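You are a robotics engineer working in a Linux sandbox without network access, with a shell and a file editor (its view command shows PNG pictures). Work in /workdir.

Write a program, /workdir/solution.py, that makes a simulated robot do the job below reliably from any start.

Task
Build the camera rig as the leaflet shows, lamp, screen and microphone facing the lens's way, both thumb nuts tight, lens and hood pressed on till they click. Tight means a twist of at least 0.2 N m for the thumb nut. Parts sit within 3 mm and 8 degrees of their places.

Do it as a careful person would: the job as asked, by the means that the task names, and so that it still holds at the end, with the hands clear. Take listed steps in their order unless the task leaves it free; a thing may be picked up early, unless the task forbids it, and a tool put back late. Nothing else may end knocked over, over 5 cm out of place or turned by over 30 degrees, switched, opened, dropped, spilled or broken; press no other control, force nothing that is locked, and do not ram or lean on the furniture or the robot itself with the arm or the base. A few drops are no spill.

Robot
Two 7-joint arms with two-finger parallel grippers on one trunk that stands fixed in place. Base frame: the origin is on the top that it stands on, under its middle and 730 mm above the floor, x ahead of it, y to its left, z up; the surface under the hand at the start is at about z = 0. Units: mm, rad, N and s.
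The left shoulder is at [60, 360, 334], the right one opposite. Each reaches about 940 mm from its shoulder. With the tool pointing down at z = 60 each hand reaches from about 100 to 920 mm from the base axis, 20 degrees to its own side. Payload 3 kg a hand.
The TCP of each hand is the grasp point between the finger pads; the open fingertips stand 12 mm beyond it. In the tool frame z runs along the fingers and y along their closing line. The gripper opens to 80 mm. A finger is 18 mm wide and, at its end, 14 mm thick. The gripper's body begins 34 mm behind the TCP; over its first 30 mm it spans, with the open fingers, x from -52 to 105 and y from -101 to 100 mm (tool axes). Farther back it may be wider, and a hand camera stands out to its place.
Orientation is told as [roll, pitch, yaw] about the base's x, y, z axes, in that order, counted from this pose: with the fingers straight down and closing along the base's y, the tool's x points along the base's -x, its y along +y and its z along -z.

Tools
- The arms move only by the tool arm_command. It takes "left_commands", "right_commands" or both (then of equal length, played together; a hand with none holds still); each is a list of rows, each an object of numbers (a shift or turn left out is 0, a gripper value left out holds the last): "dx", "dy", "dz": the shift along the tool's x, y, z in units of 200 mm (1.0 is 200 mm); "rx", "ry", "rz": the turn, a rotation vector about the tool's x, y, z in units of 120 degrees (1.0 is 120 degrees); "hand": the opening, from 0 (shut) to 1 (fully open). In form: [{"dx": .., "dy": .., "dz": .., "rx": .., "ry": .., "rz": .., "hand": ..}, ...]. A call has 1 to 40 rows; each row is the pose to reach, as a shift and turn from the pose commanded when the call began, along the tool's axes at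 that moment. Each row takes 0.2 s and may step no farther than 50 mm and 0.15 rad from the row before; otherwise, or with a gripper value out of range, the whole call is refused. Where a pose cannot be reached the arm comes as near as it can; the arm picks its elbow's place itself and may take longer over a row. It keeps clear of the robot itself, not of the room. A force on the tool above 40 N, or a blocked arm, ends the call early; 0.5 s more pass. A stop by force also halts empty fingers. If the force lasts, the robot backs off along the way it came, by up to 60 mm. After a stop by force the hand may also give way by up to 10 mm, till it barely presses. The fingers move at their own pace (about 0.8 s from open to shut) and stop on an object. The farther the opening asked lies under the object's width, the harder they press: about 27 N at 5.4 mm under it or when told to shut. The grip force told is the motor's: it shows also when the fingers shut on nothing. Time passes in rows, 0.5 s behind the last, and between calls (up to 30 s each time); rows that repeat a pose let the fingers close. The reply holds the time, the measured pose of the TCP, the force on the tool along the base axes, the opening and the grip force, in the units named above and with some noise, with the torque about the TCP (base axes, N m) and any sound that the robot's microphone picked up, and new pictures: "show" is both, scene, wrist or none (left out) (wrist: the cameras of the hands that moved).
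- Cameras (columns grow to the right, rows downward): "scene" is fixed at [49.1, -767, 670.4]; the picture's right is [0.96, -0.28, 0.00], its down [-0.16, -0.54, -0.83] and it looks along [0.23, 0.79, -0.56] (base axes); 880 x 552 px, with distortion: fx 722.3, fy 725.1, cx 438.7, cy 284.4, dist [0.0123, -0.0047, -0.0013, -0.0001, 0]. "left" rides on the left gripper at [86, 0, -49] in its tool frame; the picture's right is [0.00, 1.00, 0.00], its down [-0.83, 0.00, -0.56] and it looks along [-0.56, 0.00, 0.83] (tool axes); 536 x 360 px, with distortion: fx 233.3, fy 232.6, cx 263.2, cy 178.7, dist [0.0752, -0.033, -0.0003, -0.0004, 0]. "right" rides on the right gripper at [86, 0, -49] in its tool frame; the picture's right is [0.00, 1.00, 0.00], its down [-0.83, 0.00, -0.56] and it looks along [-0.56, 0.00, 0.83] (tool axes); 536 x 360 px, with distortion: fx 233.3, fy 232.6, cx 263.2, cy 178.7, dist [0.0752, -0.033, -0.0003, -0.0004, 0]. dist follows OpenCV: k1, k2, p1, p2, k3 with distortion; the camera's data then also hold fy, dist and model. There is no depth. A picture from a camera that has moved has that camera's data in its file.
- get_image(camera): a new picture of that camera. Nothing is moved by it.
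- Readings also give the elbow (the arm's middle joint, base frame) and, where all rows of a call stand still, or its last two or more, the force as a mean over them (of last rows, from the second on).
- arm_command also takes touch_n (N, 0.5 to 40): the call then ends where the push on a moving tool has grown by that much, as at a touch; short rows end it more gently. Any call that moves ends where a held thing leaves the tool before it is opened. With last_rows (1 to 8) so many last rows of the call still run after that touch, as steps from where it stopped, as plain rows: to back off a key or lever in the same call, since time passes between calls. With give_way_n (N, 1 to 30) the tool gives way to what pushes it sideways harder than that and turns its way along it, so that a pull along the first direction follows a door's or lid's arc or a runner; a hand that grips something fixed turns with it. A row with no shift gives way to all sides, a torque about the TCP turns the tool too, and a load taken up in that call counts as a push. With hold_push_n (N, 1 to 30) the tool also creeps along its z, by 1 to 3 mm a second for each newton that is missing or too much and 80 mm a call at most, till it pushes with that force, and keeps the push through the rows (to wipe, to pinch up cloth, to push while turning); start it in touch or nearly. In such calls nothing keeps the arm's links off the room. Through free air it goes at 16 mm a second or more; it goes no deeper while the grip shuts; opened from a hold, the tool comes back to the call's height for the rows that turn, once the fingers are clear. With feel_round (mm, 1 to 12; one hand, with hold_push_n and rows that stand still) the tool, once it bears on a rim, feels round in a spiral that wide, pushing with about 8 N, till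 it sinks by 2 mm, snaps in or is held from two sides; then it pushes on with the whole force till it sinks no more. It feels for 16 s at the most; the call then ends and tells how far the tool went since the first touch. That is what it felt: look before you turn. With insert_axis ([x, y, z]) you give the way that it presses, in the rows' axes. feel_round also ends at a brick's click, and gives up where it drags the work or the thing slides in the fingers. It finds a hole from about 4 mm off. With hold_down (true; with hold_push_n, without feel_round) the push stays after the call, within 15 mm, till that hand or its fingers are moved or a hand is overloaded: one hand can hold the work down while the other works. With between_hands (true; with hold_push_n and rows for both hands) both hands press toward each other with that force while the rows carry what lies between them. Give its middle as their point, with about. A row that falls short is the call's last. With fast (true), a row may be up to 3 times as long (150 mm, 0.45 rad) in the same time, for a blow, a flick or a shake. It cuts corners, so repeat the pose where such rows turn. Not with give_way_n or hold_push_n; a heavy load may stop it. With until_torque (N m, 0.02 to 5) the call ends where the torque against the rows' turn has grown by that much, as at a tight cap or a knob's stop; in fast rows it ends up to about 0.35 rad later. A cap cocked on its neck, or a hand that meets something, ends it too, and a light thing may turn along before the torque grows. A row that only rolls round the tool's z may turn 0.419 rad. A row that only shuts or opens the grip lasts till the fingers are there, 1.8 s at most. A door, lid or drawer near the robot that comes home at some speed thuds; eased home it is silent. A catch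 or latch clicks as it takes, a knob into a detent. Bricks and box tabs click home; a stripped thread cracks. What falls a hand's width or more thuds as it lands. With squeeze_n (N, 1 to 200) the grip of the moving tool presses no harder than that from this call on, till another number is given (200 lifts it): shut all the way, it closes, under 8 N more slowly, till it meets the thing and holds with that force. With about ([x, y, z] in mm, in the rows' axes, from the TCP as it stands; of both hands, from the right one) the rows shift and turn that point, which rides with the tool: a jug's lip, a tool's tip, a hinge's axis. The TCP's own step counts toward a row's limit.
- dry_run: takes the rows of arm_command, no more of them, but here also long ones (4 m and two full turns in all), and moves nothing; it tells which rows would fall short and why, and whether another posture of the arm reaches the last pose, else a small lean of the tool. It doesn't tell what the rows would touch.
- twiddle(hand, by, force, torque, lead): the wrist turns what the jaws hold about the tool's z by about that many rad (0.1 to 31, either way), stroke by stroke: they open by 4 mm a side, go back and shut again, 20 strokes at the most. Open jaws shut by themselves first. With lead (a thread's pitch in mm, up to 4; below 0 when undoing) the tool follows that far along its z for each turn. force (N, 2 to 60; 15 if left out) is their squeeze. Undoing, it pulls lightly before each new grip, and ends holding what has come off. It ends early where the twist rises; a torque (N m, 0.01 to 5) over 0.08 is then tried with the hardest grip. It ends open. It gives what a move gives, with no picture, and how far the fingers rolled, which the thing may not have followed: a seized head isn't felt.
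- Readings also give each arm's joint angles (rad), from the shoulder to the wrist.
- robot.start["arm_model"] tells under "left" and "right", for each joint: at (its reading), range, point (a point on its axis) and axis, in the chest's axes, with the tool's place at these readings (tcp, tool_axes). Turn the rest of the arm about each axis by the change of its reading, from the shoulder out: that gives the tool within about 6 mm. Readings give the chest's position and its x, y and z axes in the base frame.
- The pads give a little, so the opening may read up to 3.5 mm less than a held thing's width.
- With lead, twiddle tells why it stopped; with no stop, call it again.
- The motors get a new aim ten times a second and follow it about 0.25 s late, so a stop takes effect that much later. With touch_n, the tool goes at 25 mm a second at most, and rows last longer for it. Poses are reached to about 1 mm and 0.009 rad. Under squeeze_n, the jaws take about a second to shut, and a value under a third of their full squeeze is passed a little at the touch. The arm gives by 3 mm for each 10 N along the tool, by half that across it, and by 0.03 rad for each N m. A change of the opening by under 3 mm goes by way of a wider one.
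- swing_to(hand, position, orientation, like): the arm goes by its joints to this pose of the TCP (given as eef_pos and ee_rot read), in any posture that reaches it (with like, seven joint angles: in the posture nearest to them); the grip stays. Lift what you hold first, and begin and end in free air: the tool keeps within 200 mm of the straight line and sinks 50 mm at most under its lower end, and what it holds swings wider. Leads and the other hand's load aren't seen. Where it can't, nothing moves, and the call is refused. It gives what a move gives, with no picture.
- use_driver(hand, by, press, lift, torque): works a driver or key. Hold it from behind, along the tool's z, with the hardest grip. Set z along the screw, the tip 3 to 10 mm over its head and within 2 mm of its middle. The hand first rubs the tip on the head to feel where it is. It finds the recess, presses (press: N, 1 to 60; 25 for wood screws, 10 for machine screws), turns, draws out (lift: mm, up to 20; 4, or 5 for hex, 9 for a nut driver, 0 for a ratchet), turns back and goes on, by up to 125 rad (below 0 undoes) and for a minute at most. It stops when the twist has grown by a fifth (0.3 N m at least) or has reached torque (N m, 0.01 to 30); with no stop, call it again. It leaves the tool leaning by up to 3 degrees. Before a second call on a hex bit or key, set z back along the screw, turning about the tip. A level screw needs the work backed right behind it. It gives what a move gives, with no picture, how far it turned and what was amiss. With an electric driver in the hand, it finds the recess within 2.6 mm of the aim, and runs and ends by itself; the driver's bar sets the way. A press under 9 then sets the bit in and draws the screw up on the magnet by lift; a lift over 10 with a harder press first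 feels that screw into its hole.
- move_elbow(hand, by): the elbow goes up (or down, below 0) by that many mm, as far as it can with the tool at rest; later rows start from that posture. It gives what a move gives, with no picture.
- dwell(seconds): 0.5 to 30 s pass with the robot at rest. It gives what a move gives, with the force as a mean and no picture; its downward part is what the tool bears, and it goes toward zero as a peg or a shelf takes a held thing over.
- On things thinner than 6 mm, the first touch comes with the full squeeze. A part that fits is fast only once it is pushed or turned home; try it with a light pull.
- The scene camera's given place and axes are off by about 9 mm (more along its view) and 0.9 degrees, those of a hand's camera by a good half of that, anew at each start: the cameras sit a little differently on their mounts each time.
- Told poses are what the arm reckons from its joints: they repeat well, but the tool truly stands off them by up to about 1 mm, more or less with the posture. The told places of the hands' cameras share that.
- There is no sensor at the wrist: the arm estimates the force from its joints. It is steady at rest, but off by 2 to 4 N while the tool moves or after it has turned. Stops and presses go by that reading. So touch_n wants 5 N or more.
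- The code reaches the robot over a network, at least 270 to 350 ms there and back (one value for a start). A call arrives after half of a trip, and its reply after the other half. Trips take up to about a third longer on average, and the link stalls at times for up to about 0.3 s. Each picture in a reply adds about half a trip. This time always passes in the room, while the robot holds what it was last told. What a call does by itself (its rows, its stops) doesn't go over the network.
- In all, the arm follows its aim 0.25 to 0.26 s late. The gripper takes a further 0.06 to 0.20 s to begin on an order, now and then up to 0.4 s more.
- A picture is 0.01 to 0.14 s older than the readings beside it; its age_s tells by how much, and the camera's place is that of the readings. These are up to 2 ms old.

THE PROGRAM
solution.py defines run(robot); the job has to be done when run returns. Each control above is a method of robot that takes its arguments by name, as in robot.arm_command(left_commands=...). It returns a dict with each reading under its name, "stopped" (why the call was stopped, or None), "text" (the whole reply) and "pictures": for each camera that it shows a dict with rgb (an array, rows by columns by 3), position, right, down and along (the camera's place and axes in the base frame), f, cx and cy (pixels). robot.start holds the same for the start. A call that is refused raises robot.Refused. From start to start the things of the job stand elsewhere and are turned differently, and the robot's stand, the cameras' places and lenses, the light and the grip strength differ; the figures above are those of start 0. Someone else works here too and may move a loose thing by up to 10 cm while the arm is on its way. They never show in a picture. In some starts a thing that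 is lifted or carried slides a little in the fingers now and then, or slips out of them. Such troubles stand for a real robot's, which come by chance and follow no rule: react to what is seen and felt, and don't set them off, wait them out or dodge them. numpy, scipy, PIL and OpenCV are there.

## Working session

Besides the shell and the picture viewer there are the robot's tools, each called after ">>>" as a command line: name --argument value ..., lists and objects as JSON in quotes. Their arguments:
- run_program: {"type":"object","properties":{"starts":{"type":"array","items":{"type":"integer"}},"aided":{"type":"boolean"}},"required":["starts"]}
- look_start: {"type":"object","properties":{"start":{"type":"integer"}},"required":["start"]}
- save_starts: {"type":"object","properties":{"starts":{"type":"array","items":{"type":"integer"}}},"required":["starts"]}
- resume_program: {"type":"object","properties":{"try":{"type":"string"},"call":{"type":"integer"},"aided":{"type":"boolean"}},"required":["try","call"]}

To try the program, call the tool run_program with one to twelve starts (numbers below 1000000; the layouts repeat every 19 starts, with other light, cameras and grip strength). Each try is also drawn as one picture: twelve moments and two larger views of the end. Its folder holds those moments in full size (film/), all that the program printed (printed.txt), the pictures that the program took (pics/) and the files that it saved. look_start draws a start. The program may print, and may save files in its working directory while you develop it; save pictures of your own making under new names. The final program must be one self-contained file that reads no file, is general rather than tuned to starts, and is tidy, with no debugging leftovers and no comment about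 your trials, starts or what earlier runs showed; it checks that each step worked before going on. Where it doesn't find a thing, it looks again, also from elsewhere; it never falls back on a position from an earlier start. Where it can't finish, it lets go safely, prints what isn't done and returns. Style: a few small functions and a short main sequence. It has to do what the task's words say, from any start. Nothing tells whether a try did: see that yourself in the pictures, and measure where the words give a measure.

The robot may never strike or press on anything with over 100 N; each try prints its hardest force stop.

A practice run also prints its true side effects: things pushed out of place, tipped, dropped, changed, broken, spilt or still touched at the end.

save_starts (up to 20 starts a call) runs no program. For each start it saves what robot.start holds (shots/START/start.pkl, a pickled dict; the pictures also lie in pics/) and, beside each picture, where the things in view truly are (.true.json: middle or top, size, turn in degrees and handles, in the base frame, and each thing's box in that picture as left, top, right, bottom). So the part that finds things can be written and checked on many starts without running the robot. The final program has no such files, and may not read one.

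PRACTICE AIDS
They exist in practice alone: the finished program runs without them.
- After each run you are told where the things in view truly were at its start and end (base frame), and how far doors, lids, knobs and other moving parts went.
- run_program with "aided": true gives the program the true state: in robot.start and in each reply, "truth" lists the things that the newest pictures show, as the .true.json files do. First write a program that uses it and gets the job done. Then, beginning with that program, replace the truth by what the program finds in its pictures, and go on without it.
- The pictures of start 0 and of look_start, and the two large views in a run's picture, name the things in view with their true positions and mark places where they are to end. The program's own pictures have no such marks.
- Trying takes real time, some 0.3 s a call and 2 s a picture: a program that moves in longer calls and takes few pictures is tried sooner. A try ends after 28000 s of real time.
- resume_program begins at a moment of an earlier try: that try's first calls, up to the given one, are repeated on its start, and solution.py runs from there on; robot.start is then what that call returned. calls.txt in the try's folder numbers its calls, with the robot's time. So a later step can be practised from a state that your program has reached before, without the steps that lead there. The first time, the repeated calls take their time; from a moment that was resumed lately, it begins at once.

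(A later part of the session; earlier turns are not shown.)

```bash
cd /workdir/dev; cat e_vision.py f_parts.py
```

```text
from b_shapes import *
from d_motion import *
# ---------------------------------------------------------------- fitting shapes to pictures

LYING_FREE = np.array([20, 20, 0, 0, 0, 20.0])


class Thing:
    """A shape at a pose; with a parent (a thing or an arm) it rides on that."""

    def __init__(self, name, shape, local, parent=None):
        self.name, self.shape, self.local, self.parent = name, shape, local, parent

    @property
    def pose(self):
        return self.local if self.parent is None else self.parent.pose @ self.local

    def lineage(self):
        return [self] + (self.parent.lineage() if isinstance(self.parent, Thing) else [])

    @property
    def centre(self):
        return apply(self.pose, self.shape.centre)

    def points(self):
        return apply(self.pose, self.shape.points)

    def cast(self, origin, rays):
        t, colour, normal = self.shape.cast(apply(inv(self.pose), origin), rays @ self.pose[:3, :3])
        return t, colour, normal @ self.pose[:3, :3].T


class View:
    """A picture of a hand camera, with its colours scaled so that the table is 1."""

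    def __init__(self, picture, arm, hidden=np.zeros((0, 4))):
        self.mount, self.tool, self.opening, self.local = arm.mount, arm.pose, arm.opening, np.eye(4)
        self.focal, self.middle = np.array([picture['f'], picture['fy']]), np.array([picture['cx'], picture['cy']])
        self.k1, self.k2, self.p1, self.p2 = picture['dist'][:4]
        rgb = picture['rgb'].astype(np.float32)
        self.size = np.array(rgb.shape[1::-1])
        self.mask = self.outline_mask(hidden)
        self.image = rgb / table_colour(rgb, self.mask)
        self.tones = tones(cv2.GaussianBlur(self.image, (0, 0), 0.7))
        self.slant, calm = edge_slant(self.tones)
        self.bare = calm * likeness(self.tones, tones(COLOURS[0]))
        self.plain = (calm > 0.4) & (self.tones[..., 0] > -1.1) & (np.hypot(self.tones[..., 1], self.tones[..., 2]) < 0.14)

    @property
    def camera(self):
        return self.tool @ self.mount.local @ self.local

    def pixels(self, c):
        """Pixels of points given in the camera's frame."""
        depth = np.maximum(c[..., 2], 5)
        x, y = np.clip(c[..., 0] / depth, -1.3, 1.3), np.clip(c[..., 1] / depth, -1.0, 1.0)
        r = x * x + y * y
        gain = 1 + r * (self.k1 + self.k2 * r) + 2 * (self.p1 * y + self.p2 * x)
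        return np.stack([x * gain + self.p2 * r, y * gain + self.p1 * r], -1) * self.focal + self.middle

    def project(self, points):
        return self.pixels(apply(inv(self.camera), points))

    def rays(self, pixels):
        """Rays (camera's frame, depth 1) through pixels."""
        rays = np.c_[(pixels - self.middle) / self.focal, np.ones(len(pixels))]
        for _ in range(5):
            rays[:, :2] += (pixels - self.pixels(100 * rays)) / self.focal
        return rays

    def outline_mask(self, hidden):
        """Which pixels are free of the fingers and of the hidden spheres."""
        mask = np.ones(self.size[::-1], np.uint8)
        for points in finger_hulls(self.opening):
            cv2.fillConvexPoly(mask, cv2.convexHull(self.pixels(apply(inv(self.mount.local), points)).astype(np.int32)), 0)
        for centre, radius in zip(apply(inv(self.camera), hidden[:, :3]), hidden[:, 3]):
            rim = centre + radius * unit(grid(*[(-1, -0.4, 0.4, 1)] * 3))
            if rim[:, 2].min() > 5:
                cv2.fillConvexPoly(mask, cv2.convexHull(self.pixels(rim).astype(np.int32)), 0)
        mask[:3], mask[-3:], mask[:, :3], mask[:, -3:] = 0, 0, 0, 0
        return mask > 0

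    def may_show(self, thing):
        return self.mask[self.index(self.project(apply(thing.pose, thing.shape.points[::23])))].any()

    def index(self, pixels):
        u = np.clip(np.rint(pixels).astype(int), 0, self.size - 1)
        return u[..., 1], u[..., 0]

    def sample(self, pixels, image=None):
        u = pixels.astype(np.float32)
        return cv2.remap(self.image if image is None else image, u[..., 0], u[..., 1], cv2.INTER_LINEAR, borderMode=cv2.BORDER_REPLICATE)


def finger_hulls(opening):
    pad = grid((-10, 10), (-1, 15.5), (-7, 13))
    shank = np.vstack([grid((-10, 10), (8, 18), (-5,)), grid((-11.5, 11.5), (15, 27.5), (-30,))])
    root = grid((-12, 12), (0, 28), (-27, -40))
    return [(p + [0, opening / 2, 0]) * [1, side, 1] for p in (pad, shank, root) for side in (1, -1)]


def table_colour(rgb, mask):
    """The usual colour of the smooth, grey, bright part of a picture."""
    soft = cv2.GaussianBlur(rgb, (0, 0), 2)
    grey = soft.mean(2)
    rough = cv2.dilate(grey, np.ones((9, 9))) - cv2.erode(grey, np.ones((9, 9)))
    plain = mask & (rough < 0.08 * grey) & (np.ptp(soft, axis=2) < 0.3 * grey)
    plain = plain if plain.sum() > 500 else mask
    return np.median(soft[plain & (grey >= np.percentile(grey[plain], 35))], 0)


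def tones(rgb):
    """Brightness and two hues on a log scale."""
    return np.log(np.maximum(rgb, 0) + 0.05) @ np.array([[1 / 3, 1, 0], [1 / 3, -1, -1], [1 / 3, 0, 1]], np.float32)


def likeness(seen, expected):
    """From 0 to 1, how well tones agree; light and gloss may pale or deepen a hue."""
    size = np.hypot(expected[..., 1], expected[..., 2]) + 1e-6
    d = seen - expected
    along = (d[..., 1] * expected[..., 1] + d[..., 2] * expected[..., 2]) / size
    across = np.maximum(d[..., 1] ** 2 + d[..., 2] ** 2 - along ** 2, 0)
    return np.exp(-0.5 * ((d[..., 0] / 0.4) ** 2 + (along / (0.055 + 0.42 * size)) ** 2 + across / (0.055 + 0.15 * size) ** 2))


def edge_slant(image):
    """For each pixel the doubled angle of the edges near it, as long as they are clear, and how calm it is there."""
    gx, gy = (ndimage.gaussian_filter(image, (0.9, 0.9, 0), order=order) for order in ((0, 1, 0), (1, 0, 0)))
    xx, xy, yy = (cv2.GaussianBlur((a * b).sum(2), (0, 0), 1.0) for a, b in ((gx, gx), (gx, gy), (gy, gy)))
    total = xx + yy + 0.035 ** 2
    return np.stack([yy - xx, -2 * xy], -1) / total[..., None], 0.035 ** 2 / total


def trace(things, origin, rays):
    """Distance (in ray lengths), colour and normal of what the rays meet first; the table if nothing else."""
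    t = np.where(rays[:, 2] < -1e-6, (origin[2] + 1) / np.maximum(-rays[:, 2], 1e-6), 1e3)
    colour, normal, ways = np.zeros(len(rays), int), np.tile(Z, (len(rays), 1)), unit(rays)
    for thing in things:
        near = np.flatnonzero(np.linalg.norm(np.cross(ways, thing.centre - origin), axis=1) < thing.shape.radius + 1)
        if len(near):
            hit = thing.cast(origin, rays[near])
            first = hit[0] < t[near]
            for old, new in zip((t, colour, normal), hit):
                old[near[first]] = new[first]
    return t, colour, normal


def shaded(colour, normal):
    return COLOURS[colour] * (0.54 + 0.46 * np.maximum(normal[..., 2:], -0.5))


def facing_edges(edges, eye):
    """Where a shape's edges appear from eye (both in its frame), their tangents, whether they face it, and whether as an outline."""
    core, tangent, a, b, radius, side = np.split(edges, (3, 6, 9, 12, 13), 1)
    sight = unit(eye - core)
    towards = (a * sight).sum(-1), (b * sight).sum(-1)
    across, middle = unit(np.cross(tangent, sight)), unit(a + b)
    across *= np.where(side != 0, side, np.sign((across * middle).sum(-1, keepdims=True)))
    square = np.cross(tangent, np.cross(eye - core, tangent))
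    lean = np.minimum(radius / np.linalg.norm(square, axis=-1, keepdims=True), 1)
    across = lean * unit(square) + np.sqrt(1 - lean ** 2) * across
    outline = (np.minimum(*towards) < 0.05) | (side[:, 0] != 0)
    shown = ((np.maximum(*towards) > 0) | (side[:, 0] != 0)) & (np.abs((tangent * sight).sum(-1)) < 0.97)
    return core + radius * np.where(outline[..., None], across, middle), tangent, shown, outline


class Match:
    """Where a picture shows the edges of a thing, looked for within reach pixels of where its pose puts them."""

    def __init__(self, view, thing, scene, reach, most=400):
        self.view, self.thing = view, thing
        eye = view.camera[:3, 3]
        points, tangent, shown, outline = facing_edges(thing.shape.edges, apply(inv(thing.pose), eye))
        world, tangent = apply(thing.pose, points), tangent @ thing.pose[:3, :3].T
        keep = np.flatnonzero(shown & view.mask[view.index(view.project(world))])
        keep = keep[np.unique(np.linspace(0, len(keep) - 1, min(most, len(keep))).astype(int))]
        rays = world[keep] - eye
        distance = np.linalg.norm(rays, axis=1)
        pixel, soft = distance / view.focal[0], (thing.shape.edges[keep, 12] * (thing.shape.edges[keep, 13] == 0))
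        aside = unit(np.cross(tangent[keep], rays))
        t, colour, normal = trace(scene, eye, np.vstack([rays + aside * (np.sign(k) * 0.45 * soft + k * pixel)[:, None] for k in (0, 0.9, -0.9, 2.4, -2.4)]))
        t, colour, look = t.reshape(5, -1), colour.reshape(5, -1), shaded(colour, normal).reshape(5, -1, 3)
        distinct = (colour[1] != colour[2]) | (np.linalg.norm(np.subtract(*normal.reshape(5, -1, 3)[1:3]), axis=1) > 0.5)
        good = distinct & ((1 - t[0]) * distance < 1 + 3 * soft) & ((1 - t[1:3].min(0)) * distance < 12)
        self.blur = np.hypot(0.5, (0.12 + np.where(outline[keep], 0.05, 0.4) * soft) / pixel)[good]
        self.index = keep[good]
        self.points, self.step, self.unsure = points[self.index], (look[1] - look[2])[good], np.isin(colour[1:3, good], UNSURE).any(0)
        narrow = (colour[1:3] != colour[3:]).any(0)[good]
        self.expected = np.clip(np.linalg.norm(self.step, axis=1) / 0.3, 0.3, 1) * np.where(narrow, 0.2, 1)
        self.pixels = view.project(world[self.index])
        along = unit(view.project(world[self.index] + 0.2 * tangent[self.index]) - self.pixels)
        self.normals = along[:, ::-1] * [-1, 1]
        self.normals *= np.sign(((view.project((world[keep] + 0.2 * aside)[good]) - self.pixels) * self.normals).sum(1))[:, None]
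        self.offsets, self.weights = self.search(along, reach) if good.any() else np.zeros((2, 0))
        self.targets = (self.pixels * self.normals).sum(1) + self.offsets

    def search(self, along, reach):
        s = np.arange(-2 * int(reach) - 6, 2 * int(reach) + 7) / 2
        line = self.pixels[:, None] + s[:, None] * self.normals[:, None]
        profile = sum(self.view.sample(line + k * along[:, None]) for k in (-1, 0, 1)) / 3
        slope = 2 * ndimage.gaussian_filter1d(profile, 1.3, axis=1, order=1)
        strength = np.linalg.norm(slope, axis=2)
        agree = (slope * unit(self.step)[:, None]).sum(2) / (strength + 1e-6)
        sure = (~self.unsure * np.clip(np.linalg.norm(self.step, axis=1) / 0.12, 0, 1))[:, None]
        clarity = strength ** 2 / (strength ** 2 + 0.04 ** 2) * (1 - sure * (1 - np.clip(agree + 0.2, 0, 1)))
        peak = (strength >= np.roll(strength, 1, 1)) & (strength > np.roll(strength, -1, 1)) & (np.abs(s) <= reach)
        k = (peak * clarity * strength ** 0.3 * np.exp(-(s / reach) ** 2)).argmax(1).clip(1, len(s) - 2)
        n, self.peaks = np.arange(len(k)), peak * clarity * (self.expected * 0.5 / self.blur)[:, None]
        before, at, after = strength[n, k - 1], strength[n, k], strength[n, k + 1]
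        fine = np.clip((before - after) / np.minimum(2 * (before - 2 * at + after), -1e-9), -0.5, 0.5)
        return s[k] + fine / 2, clarity[n, k] * peak[n, k] * self.expected

    def linear(self):
        """The points, how far (pixels) each is from its edge, and the change of that for a shift of the point."""
        camera, world = self.view.camera, apply(self.thing.pose, self.points)
        c = apply(inv(camera), world)
        level = (self.view.pixels(c + np.vstack([0 * X, 0.01 * np.eye(3)])[:, None]) * self.normals).sum(2)
        return world, self.targets - level[0], (level[1:] - level[0]).T / 0.01 @ camera[:3, :3].T

    def support(self):
        """How much of the expected edge is there, and how much is expected."""
        return (self.weights * np.exp(-0.5 * (self.linear()[1] / (0.5 + self.blur)) ** 2)).sum(), self.expected.sum()

    def agreement(self, pivot, steps, width):
        """For each of many small steps about a pivot, how much edge lies within about width pixels of the points."""
        world, _, gradient = self.linear()
        bump = np.exp(-0.5 * (np.arange(-8 * width, 8 * width + 1) / (2 * width)) ** 2)
        field = np.minimum(ndimage.convolve1d(self.peaks, bump, axis=1, mode='constant'), self.peaks.max(1, keepdims=True))
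        at = np.rint(2 * twist_rows(world, gradient, pivot) @ steps.T).astype(int) + field.shape[1] // 2
        return np.take_along_axis(field, at.clip(0, field.shape[1] - 1), 1).sum(0)


def twist_rows(world, gradient, pivot):
    R = pivot[:3, :3]
    return np.c_[gradient @ R, np.radians(np.cross(world - pivot[:3, 3], gradient) @ R)]


class Leeway:
    """How far (mm and degrees, about a pivot in its own frame) a thing, camera mount or view may stray from an anchor."""

    def __init__(self, item, spread, pivot=np.eye(4), anchor=None):
        self.item, self.spread, self.pivot = item, np.array(spread) + 1e-6, pivot
        self.anchor = item.local if anchor is None else anchor

    def strayed(self):
        return gap(self.anchor @ self.pivot, self.item.local @ self.pivot)

    def step(self, v):
        self.item.local = self.item.local @ self.pivot @ nudge(v) @ inv(self.pivot)


def on_table(thing, spread=LYING_FREE):
    return Leeway(thing, spread, inv(thing.pose) @ frame(thing.centre))


def adjust(matches, leeways, scale, rounds=3):
    """Uses the leeways to make the matched edges fall into place. Returns the spreads that remain."""
    column = {leeway.item: 6 * i for i, leeway in enumerate(leeways)}
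    spread = np.concatenate([leeway.spread for leeway in leeways])
    for _ in range(rounds):
        H, b = np.diag(spread ** -2.0), -np.concatenate([leeway.strayed() for leeway in leeways]) / spread ** 2
        for match in matches:
            world, miss, gradient = match.linear()
            weight = match.weights / (1 + miss ** 2 / (scale ** 2 + match.blur ** 2)) ** 2 / match.blur ** 2 / (1 + match.weights.sum() / 25)
            things, cameras = ([k for k in keys if k in column] for keys in (match.thing.lineage(), (match.view.mount, match.view)))
            J = np.hstack([twist_rows(world, gradient, k.pose @ leeways[column[k] // 6].pivot) for k in things]
                          + [-twist_rows(world, gradient, match.view.camera) for _ in cameras])
            at = np.concatenate([column[k] + np.arange(6) for k in things + cameras])
            H[np.ix_(at, at)] += J.T @ (J * weight[:, None])
            b[at] += J.T @ (miss * weight)
        covariance = np.linalg.inv(H)
        for leeway, step in zip(leeways, (covariance @ b).reshape(-1, 6)):
            leeway.step(step)
    return np.sqrt(np.diag(covariance)).reshape(-1, 6)


def matches_of(things, views, others, reach, most):
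    scene = things + [other for other in others if other not in things]
    matches = [Match(view, thing, scene, reach, most) for thing in things for view in views if view.may_show(thing)]
    return [match for match in matches if len(match.index)]


def hunt(leeway, things, views, others, spread, reach=26):
    """Tries steps of about spread all round, and takes the one that puts most edges of the things onto edges of the views."""
    matches, best = matches_of(things, views, others, reach, 250), np.zeros(6)
    for share, width in ((1, 2), (0.25, 1)) if matches else ():
        steps = best + share * np.array(spread) * RNG.normal(size=(2500, 6)) * span(0, 1, 1 / 2499)[:, None] ** 0.2
        score = sum(match.agreement(leeway.item.pose @ leeway.pivot, steps, width) for match in matches)
        best = steps[np.argmax(score * (1 - 0.012 * ((steps / (np.array(spread) + 1e-6)) ** 2).sum(1)))]
    leeway.step(best)


def fit(leeways, views, others, reaches=(5, 3, 2), most=400):
    """Draws things onto their edges in the views. Returns for each the share of its edges that is then borne out."""
    things = [leeway.item for leeway in leeways if isinstance(leeway.item, Thing)]
    for reach in reaches:
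        matches = matches_of(things, views, others, reach, most)
        adjust(matches, leeways, 0.4 * reach)
    sums = np.array([sum((np.array(m.support()) for m in matches if m.thing is thing), np.zeros(2)) for thing in things])
    return sums[:, 0] / (sums[:, 1] + 5)
from e_vision import *
# ---------------------------------------------------------------- the parts: origin under the middle, front towards -y

FORWARD = turn(X, 90)


def peg(x, y, z, colour, at=(0, 0)):
    sides = (at[0] - x, at[0] + x), (at[1] - y, at[1] + y)
    return block(*sides, (z[0], z[1] - 1.5), colour, 0), block(*sides, (z[1] - 1.5, z[1]), colour, 0, 1)


def disc(radius, z, colour, at=np.eye(4)):
    return cylinder(radius, (z - 0.1, z + 0.05), colour, 0, at)


def patch(x, y, z, colour):
    return block(x, y, (z - 0.1, z + 0.05), colour, 0)


SHAPES = {
    'baseplate': Shape(
        block(100, 60, (0, 14), 'slate', 1.5), *peg(17.5, 5.7, (14, 22), 'steel', (0, -25)),
        *[cylinder(4, (14, 119), 'steel', 0.8, shift(x, -25)) for x in (-76, 76)],
        *[block((-79.8, -10.2), y, (14, 26), 'black', 0) for y in ((15.2, 19.6), (52.4, 56.8))],
        *[block(x, (19.6, 52.4), (14, 26), 'black', 0) for x in ((-79.8, -75.4), (-14.6, -10.2))],
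        block((46, 64), (29, 47), (14, 125), 'steel', 1), *peg(6, 4.5, (125, 137), 'steel', (55, 38))),
    'power bank': Shape(block(30, 16, (0, 40), 'beige', 1)),
    'release plate': Shape(block(35, 20, (0, 12), 'red', 1), *peg(16, 5, (12, 21), 'steel')),
    'camera': Shape(
        block(55, 23, (0, 64.3), 'black', 3), block(18, 20.7, (64.3, 78.3), 'black', 0, 4.8),
        cylinder(24.5, (23, 30), 'steel', 0, shift(z=33.2) @ FORWARD), disc(19.1, 30, 'black', shift(z=33.2) @ FORWARD),
        patch((-49.25, -30.75), 15.25, 64.3, 'hole'), patch((38.7, 41.3), 12.3, 64.3, 'hole'),
        *[patch(x, 14.7, 64.3, 'blue') for x in ((35.8, 38.3), (41.7, 44.2))]),
    'memory card': Shape(block(1.1, 12, (0, 32), 'blue', 0.2), step=2),
    'battery': Shape(block(9, 15, (0, 42), 'green', 1)),
    'side grip': Shape(cylinder(13.9, (0, 91), 'brown', 0), disc(4.25, 91, 'hole')),
    'bridge bar': Shape(block(92, 18, (0, 8), 'steel', 0.5), *[disc(4.5, 8, 'hole', shift(x)) for x in (-76, 76)],
                        *peg(6, 4.5, (8, 20), 'black', (-24, 0)), *peg(4.5, 6, (8, 20), 'blue', (34, 0))),
    'thumb nut': Shape(cylinder(13.5, (0, 14), 'gold', 0), disc(4.1, 14, 'hole')),
    'lens': Shape(cylinder(18.7, (0, 7), 'steel', 0), cylinder(24, (7, 44), 'black', 0), cylinder(24.1, (38, 40.5), 'blue', 0),
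                  cylinder(21, (44, 52.2), 'black', 0.5), disc(17, 52.2, 'glass')),
    'hood': Shape(cylinder(25.3, (0, 8), 'black', 0), cylinder(26.8, (8, 22), 'black', 0), disc(23.2, 22, 'open')),
    'shock mount': Shape(block(10, 12, (0, 22), 'blue', 2), *peg(4.5, 6, (22, 34), 'black')),
    'lamp': Shape(block(28, 11, (0, 52), 'white', 1), block(22, (-11.05, -10.9), (8, 48), 'leds', 0),
                  *[block(x, (-17.3, -11), (0, 40), 'white') for x in ((-28, -23), (23, 28))]),
    'microphone': Shape(
        block(8.6, 8.8, (0, 18), 'black', 0.5), cylinder(9.5, (-35, 13), 'steel', 1, shift(z=25.5) @ FORWARD),
        cylinder(8.2, (13, 43), 'steel', 1.5, shift(z=25.5) @ FORWARD),
        *[cylinder(8.3, (y, y + 1.4), 'vents', 0, shift(z=25.5) @ FORWARD) for y in span(18, 38.8, 4.2)], step=2),
    'filter': Shape(block(25, 1.5, (0, 58), 'amber', 0.2)),
    'windscreen': Shape(cylinder(14.6, (0, 31), 'red', 0), cylinder(12.8, (31, 35.3), 'red', 0), cylinder(8.5, (35.3, 38.3), 'red', 0)),
    'monitor': Shape(block(42, 10, (0, 62), 'black', 2), block(38.5, (-10.05, -9.9), (14, 58), 'screen', 0),
                     block(26, (9.9, 10.05), (26.8, 53.2), 'vents', 0)),
}
HOLDERS = {'memory card': block(15, 20, (-5, 11), 'wood', 0.5), 'filter': block(32, 15, (-5, 12), 'wood', 0.5)}
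ROUND = ('side grip', 'thumb nut', 'lens', 'hood', 'windscreen')
ONE_WAY = ('baseplate', 'camera', 'bridge bar', 'lamp', 'microphone', 'monitor')
LOOKALIKES = {'shock mount': (0, 90), **dict.fromkeys(ONE_WAY, (0, 180))}
```

```bash
cd /workdir/dev; cat g_survey.py h_find.py i_bench.py
```

```text
from e_vision import *
# ---------------------------------------------------------------- calibrating the hand cameras


def match_features(views):
    """Pairs of rays to the same spot: the two views' numbers and the two rays (cameras' frames)."""
    sift = cv2.SIFT_create(900, contrastThreshold=0.02, enable_precise_upscale=True)
    found = []
    for view in views:
        grey = np.clip(150 * view.image.mean(2), 0, 255).astype(np.uint8)
        spots, marks = sift.detectAndCompute(grey, cv2.erode(view.mask.astype(np.uint8), np.ones((11, 11))))
        found.append((view.rays(np.array([s.pt for s in spots]).reshape(-1, 2)), marks))
    rows = [np.r_[i, j, found[i][0][a.queryIdx], found[j][0][a.trainIdx]]
            for i, j in itertools.combinations(range(len(views)), 2)
            if np.linalg.norm(views[i].camera[:3, 3] - views[j].camera[:3, 3]) > 60 and min(len(found[i][0]), len(found[j][0])) > 2
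            for a, b in cv2.BFMatcher().knnMatch(found[i][1], found[j][1], k=2) if a.distance < 0.72 * b.distance]
    rows = np.array(rows)
    return rows[:, 0].astype(int), rows[:, 1].astype(int), rows[:, 2:5], rows[:, 5:]


def calibrate(arms, views):
    """Sets the camera mounts so that rays to the same spots meet. Returns those spots."""
    i, j, first, second = match_features(views)

    def rays(x):
        for arm, v in zip(arms, x.reshape(-1, 6)):
            arm.mount.local = CAMERA_MOUNT @ nudge(v)
        T = np.array([view.camera for view in views])
        return T[i, :3, 3], T[j, :3, 3], unit((T[i, :3, :3] @ first[..., None])[..., 0]), unit((T[j, :3, :3] @ second[..., None])[..., 0])

    def misses(x):
        p, q, a, b = rays(x)
        apart = (np.cross(a, b) * (p - q)).sum(1) / np.hypot(*np.linalg.norm(np.cross([a, b], p - q), axis=2))
        return np.r_[apart * views[0].focal[0], 0.2 * x / np.tile([5, 5, 5, 0.5, 0.5, 0.5], len(arms))]

    x = np.zeros(6 * len(arms))
    for scale in (3, 1, 0.4):
        x = least_squares(misses, x, loss='cauchy', f_scale=scale, x_scale=np.tile([5, 5, 5, 0.5, 0.5, 0.5], len(arms))).x
    good = np.abs(misses(x)[:len(i)]) < 0.7
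    p, q, a, b = rays(x)
    normal = np.cross(a, b)
    depth = (np.cross(q - p, b) * normal).sum(1) / (normal ** 2).sum(1)
    return (p + depth[:, None] * a)[good & (depth > 50) & (np.linalg.norm(normal, axis=1) > 0.2)]


LEAFLET = Shape(block((0, 1), 210, (0, 297), 'white', 0), step=6)


def find_leaflets(spots, views):
    """The leaflets, largest patch of print first: sheets that lean back by 30 degrees."""
    spots, found = spots[(spots[:, 2] > 20) & (spots[:, 2] < 260) & (spots[:, 0] > 300)], []
    while len(spots) > 25 and len(found) < 2:
        best = np.zeros(len(spots), bool)
        for yaw in span(-25, 25, 0.5):
            lean = turn(Z, yaw) @ turn(Y, 30)
            local = spots @ lean[:3, :3]
            depth = np.argmax(np.convolve(np.bincount(np.clip(local[:, 0], 0, 900).astype(int)), np.ones(5), 'same')) + 0.5
            flat = np.abs(local[:, 0] - depth) < 3
            side = np.sort(local[flat, 1])
            runs = np.split(side, np.flatnonzero(np.diff(side) > 70) + 1)
            run = max(runs, key=len)
            if len(run) > best.sum():
                left, right = run[-1] + 14, run[0] - 14
                middle = (left + right) / 2 if left - right > 380 else left - 210 if abs(left) < abs(right) else right + 210
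                best, pose = flat & np.isin(local[:, 1], run), turn(Z, yaw) @ shift(depth / np.cos(np.radians(30)), middle) @ turn(Y, 30)
        if best.sum() < 25:
            break
        found.append(Thing('leaflet', LEAFLET, pose))
        fit([on_table(found[-1], (1, 20, 0, 0, 0, 1))], views, found, (16, 8, 4, 2))
        spots = spots[np.abs(apply(inv(pose), spots)[:, 1]) > 240]
    return found
from f_parts import *
# ---------------------------------------------------------------- finding the parts

CELL = 4.0


def some(rows, count):
    return rows[RNG.permutation(len(rows))[:count]]


def upper_skin(shape, pose):
    return shape.skin[(shape.skin[:, 6] != UNSURE[1]) & (shape.skin[:, 3:6] @ pose[2, :3] > -0.3)]


def unexplained(view, things):
    """Which pixels of a view show none of the things."""
    mask = view.mask.astype(np.uint8)
    for thing in things:
        for solid in thing.shape.solids:
            c = apply(inv(view.camera) @ thing.pose, solid.hull)
            if c[:, 2].min() > 5:
                cv2.fillConvexPoly(mask, cv2.convexHull(np.rint(view.pixels(c)).astype(np.int32)), 0)
    return mask > 0


class Votes:
    """For each cell of the space over a part of the table, the share of the views that show each colour there."""

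    def __init__(self, views, known, low, high):
        self.axes = [np.arange(a, b, CELL) for a, b in zip((*low, 0), (*high, 95))]
        self.size = np.array([len(axis) for axis in self.axes])
        self.cells = grid(*self.axes).astype(np.float32).reshape(-1, self.size[2], 3)
        total, self.count = np.zeros((*self.cells.shape[:2], len(COLOURS)), np.uint16), np.zeros(self.cells.shape[:2], np.uint8)
        for view in views:
            mask = unexplained(view, known)
            looks = [view.bare] + [likeness(view.tones, tones(0.85 * colour)) for colour in COLOURS[1:]]
            near = np.flatnonzero(view.mask[view.index(view.project(self.cells[:, ::8]))].any(1))
            at = view.index(view.project(self.cells[near]))
            total[near] += np.stack([(255 * look * mask).astype(np.uint8) for look in looks], -1)[at]
            self.count[near] += mask[at]
        self.planes = (total / (255 * (self.count[..., None] + np.float32(0.5)))).T.copy()

    def poses(self, shape, rest, yaws, others, most=900):
        """The poses that the votes favour: the shape's colours within it, the bare table round it."""
        low = lambda rows: rows[rows[:, 2] < self.axes[2][-1]]
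        skin = upper_skin(shape, rest)
        skin = some(low(np.c_[apply(rest, skin[:, :3] - 1.5 * skin[:, 3:6]), skin[:, 6]]), 50)
        edges = apply(rest, shape.main_edges[shape.main_edges[:, 13] == 0, :3])
        edges = some(low(edges[edges[:, 2] > 3]), 40)
        ways, outline = shape.solids[0].ring(16, 6), apply(rest, shape.points)
        rim = outline[(outline @ ways.T).argmax(0)] + 9 * ways
        rim[:, 2] = outline[:, 2].mean()
        samples = np.vstack([skin, np.c_[np.vstack([edges, rim]), np.zeros(len(edges) + len(rim))]])
        weights = np.concatenate([np.full(len(rows), weight / len(rows), np.float32) for rows, weight in ((skin, 1), (edges, -1), (rim, 0.5))])
        middle = int(np.clip(apply(rest, shape.centre)[2] / CELL, 1, 4))
        busy = ((self.planes[0, middle] < 0.6) & (self.count[:, middle] > 0)).reshape(self.size[:2])
        columns = np.flatnonzero(ndimage.binary_dilation(busy, iterations=3))
        for other in others:
            columns = columns[other.shape.depth(apply(inv(other.pose), self.cells[columns, 2])) > 5]
        strides = np.array([self.size[1], 1, self.size[0] * self.size[1]])
        turns = np.array([turn(Z, yaw) for yaw in yaws])
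        offsets = np.rint(apply(turns, samples[:, :3]) / CELL).astype(int) @ strides + samples[:, 3].astype(int) * self.size.prod()
        score = lambda rows: np.array([weights @ self.planes.take(row[:, None] + columns, mode='clip') for row in rows])
        columns = np.sort(columns[np.argsort(-score(offsets[::4]).max(0))[:1500]])
        scores = score(offsets)
        k, column = np.unravel_index(np.argsort(-np.ravel(scores))[:most], (len(yaws), len(columns)))
        return moved(np.array([turn(Z, yaw) @ rest for yaw in yaws])[k], self.cells[columns[column], 0])


def pose_scores(shape, poses, views, masks):
    """How well edges and colours bear out the shape at each pose."""
    edges, skin = some(shape.main_edges, 70), some(upper_skin(shape, poses[0]), 50)
    expected = tones(shaded(skin[:, 6].astype(int), skin[:, 3:6] @ poses[0, :3, :3].T))
    sums = np.zeros((4, len(poses)))
    for view, mask in zip(views, masks):
        near = np.flatnonzero(view.mask[view.index(view.project(apply(poses, shape.centre[None])[:, 0]))])
        T, seen = inv(view.camera) @ poses[near], np.where(mask, 1, 0.25) * view.mask
        eye = inv(T)[:, None, :3, 3]
        points, tangent, shown, _ = facing_edges(edges, eye)
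        pixels = view.pixels(apply(T, points))
        way, at = unit(view.pixels(apply(T, points + tangent)) - pixels), view.index(pixels)
        slant = view.slant[at]
        agree = slant[..., 0] * (way[..., 0] ** 2 - way[..., 1] ** 2) + 2 * slant[..., 1] * way[..., 0] * way[..., 1]
        sums[:2, near] += [(agree * shown * mask[at]).sum(1), (shown * seen[at]).sum(1)]
        at, shown = view.index(view.pixels(apply(T, skin[:, :3]))), (unit(eye - skin[:, :3]) * skin[:, 3:6]).sum(-1) > 0.15
        like = likeness(view.tones[at], expected) - 0.5 * view.bare[at] * (skin[:, 6] != UNSURE[0])
        sums[2:, near] += [(like * shown * mask[at]).sum(1), (shown * seen[at]).sum(1)]
    return sums[0] / (sums[1] + 10) + 0.6 * sums[2] / (sums[3] + 8)


def colour_match(thing, views, others):
    """How well each colour of a thing is borne out where the views should show it."""
    skin = thing.shape.skin[thing.shape.skin[:, 6] != UNSURE[1]]
    skin = np.vstack([skin[skin[:, 6] == c][::1 + (skin[:, 6] == c).sum() // 120] for c in np.unique(skin[:, 6])])
    world, normals, colours = apply(thing.pose, skin[:, :3]), skin[:, 3:6] @ thing.pose[:3, :3].T, skin[:, 6].astype(int)
    total, count = np.zeros((2, len(COLOURS)))
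    for view in views:
        eye, at = view.camera[:3, 3], view.index(view.project(world))
        t, first, _ = trace([thing, *others], eye, world - eye)
        shown = view.mask[at] & (t > 0.995) & (first == colours) & ((unit(eye - world) * normals).sum(1) > 0.2)
        total += np.bincount(colours, shown * likeness(view.tones[at], tones(shaded(colours, normals))), len(total))
        count += np.bincount(colours, shown, len(total))
    weight = np.minimum(count, 60) ** 0.5
    return (weight * total / (count + 1e-6)).sum() / (weight.sum() + 1e-6)


def showing(views, thing, most=7):
    """The nearest views that have the thing in them."""
    return sorted((v for v in views if v.mask[v.index(v.project(thing.centre))]), key=lambda v: np.linalg.norm(v.camera[:3, 3] - thing.centre))[:most]


def settle(thing, views, others, reaches=(5, 3, 2), most=120, starts=(np.eye(4),)):
    """Fits a roughly placed thing, also turned in ways that look alike, and returns how well it is then borne out."""
    views, others, tried = showing(views, thing), [other for other in others if other is not thing], []
    for thing.local in [thing.pose @ turn(Z, yaw) @ start for yaw in LOOKALIKES.get(thing.name, (0,)) for start in starts]:
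        support = fit([on_table(thing)], views, others, reaches, most)[0]
        tried.append((support + 0.6 * colour_match(thing, views, others), thing.local))
    belief, thing.local = max(tried, key=lambda t: t[0])
    return belief


def find(name, shape, rest, votes, views, others):
    """The likeliest place of a shape that lies as rest puts it: how well it is borne out, and the thing."""
    yaws = [0] if abs(rest[2, 2]) > 0.99 and name in ROUND else span(0, 360, np.clip(250 / shape.radius, 3, 12))[1:]
    poses = votes.poses(shape, rest, yaws, others)
    scores = pose_scores(shape, poses, views, [unexplained(view, others) for view in views])
    best, top = (0.0, None), scores.max()
    for _ in range(7):
        k = scores.argmax()
        if scores[k] < 0.7 * top or best[0] > 1:
            break
        thing = Thing(name, shape, poses[k])
        best = max(best, (settle(thing, views, others), thing), key=lambda b: b[0])
        scores[np.linalg.norm(poses[:, :3, 3] - poses[k, :3, 3], axis=1) < 6] = -1
    return best


def find_clutter(views, known, low, high):
    """Points of whatever else stands on the table: cells that hardly any view shows as plain ground."""
    axes = [np.arange(a, b, CELL) for a, b in zip((*low, 6), (*high, 130))]
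    cells = grid(*axes).astype(np.float32).reshape(-1, len(axes[2]), 3)
    busy, plain = np.zeros((2, *cells.shape[:2]), np.uint8)
    for view in views:
        mask = ndimage.binary_erosion(unexplained(view, known), iterations=4)
        near = np.flatnonzero(view.mask[view.index(view.project(cells[:, ::8]))].any(1))
        at = view.index(view.project(cells[near]))
        busy[near] += (mask & ~view.plain)[at]
        plain[near] += (view.mask & view.plain & unexplained(view, known))[at]
    solid = (busy >= 3 + 4 * plain.astype(int)).reshape([len(axis) for axis in axes])
    labels, _ = ndimage.label(solid, np.ones((3, 3, 3)))
    solid &= np.isin(labels, labels[..., :4]) & (np.bincount(labels.ravel()) > 40)[labels]
    return cells.reshape(-1, 3)[(solid & ~ndimage.binary_erosion(solid)).ravel()]
from g_survey import *
from h_find import *
# ---------------------------------------------------------------- the robot and what it knows of its table

MAST = Shape(cylinder(55, (0, 40), 'slate'), block((-130, 50), 34, (0, 85), 'slate'), block((-90, -4), 22, (0, 900), 'slate'), step=7).points
# Camera places for the left arm (the right one mirrors them), each with the bearing and dip of the view.
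SURVEY = [((400, 430, 400), 15, 45), ((450, 340, 400), 35, 62), ((410, 380, 400), 0, 85), ((270, 300, 400), 0, 88), ((250, 80, 400), -35, 88),
          ((420, -20, 400), -60, 75), ((430, 200, 385), -45, 50), ((400, 60, 370), 0, 40), ((440, -40, 400), 55, 55), ((430, 130, 400), 85, 80)]
# Parts that are easily told apart come first, so that they hide their pixels from the search for the others.
SEARCH_ORDER = ('baseplate', 'camera', 'release plate', 'filter', 'memory card', 'bridge bar', 'side grip', 'side grip', 'battery', 'power bank',
                'shock mount', 'thumb nut', 'thumb nut', 'windscreen', 'lens', 'monitor', 'hood', 'lamp', 'microphone')
IN_HOLDER = {name: Shape(*SHAPES[name].solids, holder) for name, holder in HOLDERS.items()}
SURE = 0.8


def camera_at(place, bearing, dip):
    """The tool pose that puts the hand camera at a place, looking along a bearing and down by dip degrees."""
    return shift(*place) @ turn(Z, bearing) @ turn(Y, dip - 55.8) @ TOOL_DOWN @ shift(*-CAMERA_MOUNT[:3, 3])


class Bench:
    """Both arms, the things of known shape, other clutter and the flat bounds of the room."""

    def __init__(self, robot):
        self.robot, self.arms = robot, [Arm(robot, side) for side in ('left', 'right')]
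        self.things, self.clutter, self.bounds = [], np.zeros((0, 3)), np.array([[0, 0, 1, 272.0]])
        self.parked = {}

    def other(self, arm):
        return self.arms[arm is self.arms[0]]

    def named(self, name):
        return [thing for thing in self.things if thing.name == name]

    def rig(self):
        return [thing for thing in self.things if thing.lineage()[-1].name == 'baseplate']

    def standing(self, without=()):
        """The things that no hand holds."""
        return [thing for thing in self.things if thing.lineage()[-1].parent is None and thing not in without]

    def obstacles(self, arm, without=(), parked=False):
        other = self.other(arm)
        points = np.vstack([MAST, self.clutter] + [thing.points() for thing in self.standing(without)])
        return Obstacles(points, self.bounds, self.parked[other] if parked else other.spheres())

    def look(self, arm):
        picture = self.robot.get_image(camera=arm.side)['pictures'][arm.side]
        hidden = np.vstack([self.other(arm).spheres(), arm.chain.trunk_balls()])
        snapshot(self, arm, picture, hidden)  # dev
        return View(picture, arm, hidden)

    def go(self, arm, poses):
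        """Takes the tool to the first of the poses that it can reach on a clear way; False if there is none."""
        obstacles = self.obstacles(arm)
        postures, costs = arm.postures(np.array(poses), obstacles, arm.shape(), 8)
        return any(arm.travel(q, obstacles) for q in postures[np.isfinite(costs)][:4])

    def park(self, arm):
        home = shift(330, arm.outward * 430, 480) @ TOOL_DOWN
        if np.abs(gap(arm.pose, home)).max() > 10 and not self.go(arm, [home]):
            raise Trouble(f'the {arm.side} arm finds no way to its side')
        self.parked[arm] = arm.spheres()


def take_survey(bench, stray=0):
    """Pictures of the whole table from both hands, from places up to stray mm off the usual ones."""
    views = []
    for arm in bench.arms:
        bench.park(bench.other(arm))
        for (x, y, z), bearing, dip in SURVEY:
            place = np.array([x, arm.outward * y, z]) + stray * RNG.uniform((-1, -1, 0), (0.3, 0.5, 0.5))
            if bench.go(arm, [camera_at(place, arm.outward * bearing, dip)]):
                views.append(bench.look(arm))
    bench.park(bench.arms[1])
    return views


def table_area(bench, margin=0):
    """Low and high corner of the stretch of table in front of the leaflet."""
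    x, y = bench.named('leaflet')[0].pose[:2, 3]
    return (40, y - 520 - margin), (x + 190, y + 500)


def find_parts(bench, views):
    """Adds the parts that are not yet known. Returns the names of those that it does not find."""
    votes, missing = Votes(views, bench.things, *table_area(bench)), []
    wanted = [(name, SURE) for k, name in enumerate(SEARCH_ORDER) if SEARCH_ORDER[:k + 1].count(name) > len(bench.named(name))]
    for name, enough in wanted:
        belief, thing = find(name, IN_HOLDER.get(name, SHAPES[name]), shift(z=5 * (name in HOLDERS)), votes, views, bench.things)
        if belief > enough:
            bench.things.append(thing)
        elif enough == SURE:
            wanted.append((name, 0.55))
        else:
            missing.append(name)
    return missing


def map_room(bench, views):
    """Sharpens the camera mounts on the parts, and notes the walls and the clutter."""
    parts = [thing for thing in bench.things if thing.name in SHAPES]
    fit([on_table(part) for part in parts] + [Leeway(arm.mount, (3, 3, 3, 0.5, 0.5, 0.5)) for arm in bench.arms]
        + [Leeway(view, (0.4, 0.4, 0.4, 0.06, 0.06, 0.06)) for view in views], views, bench.things, (3, 2), 150)
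    leaflet = bench.named('leaflet')[0].pose
    back, left = turn(Z, heading(leaflet))[:3, :2].T
    bench.bounds = np.array([[*Z, 0], [*-back, -back @ leaflet[:3, 3] - 195], [*-left, -left @ leaflet[:3, 3] - 680]])
    clutter = find_clutter(views, bench.things, *table_area(bench, 220))
    apart = cKDTree(np.vstack([thing.points()[:, :2] for thing in bench.things])).query(clutter[:, :2])[0]
    bench.clutter = clutter[(apart > 22) & (clutter @ back < back @ leaflet[:3, 3] + 130)]


def explore(bench):
    """Looks the table over till the leaflet and all parts are found."""
    for arm in bench.arms:
        arm.move(moved(arm.pose, Z * max(0, 400 - arm.pose[2, 3])))
    views = []
    for stray in (0, 70, 100):
        views += take_survey(bench, stray)
        if not bench.things:
            bench.things = find_leaflets(calibrate(bench.arms, views), views)
        missing = find_parts(bench, views) if bench.things else ['leaflet']
        if not missing:
            return map_room(bench, views)
    raise Trouble('not found: ' + ', '.join(missing))
```

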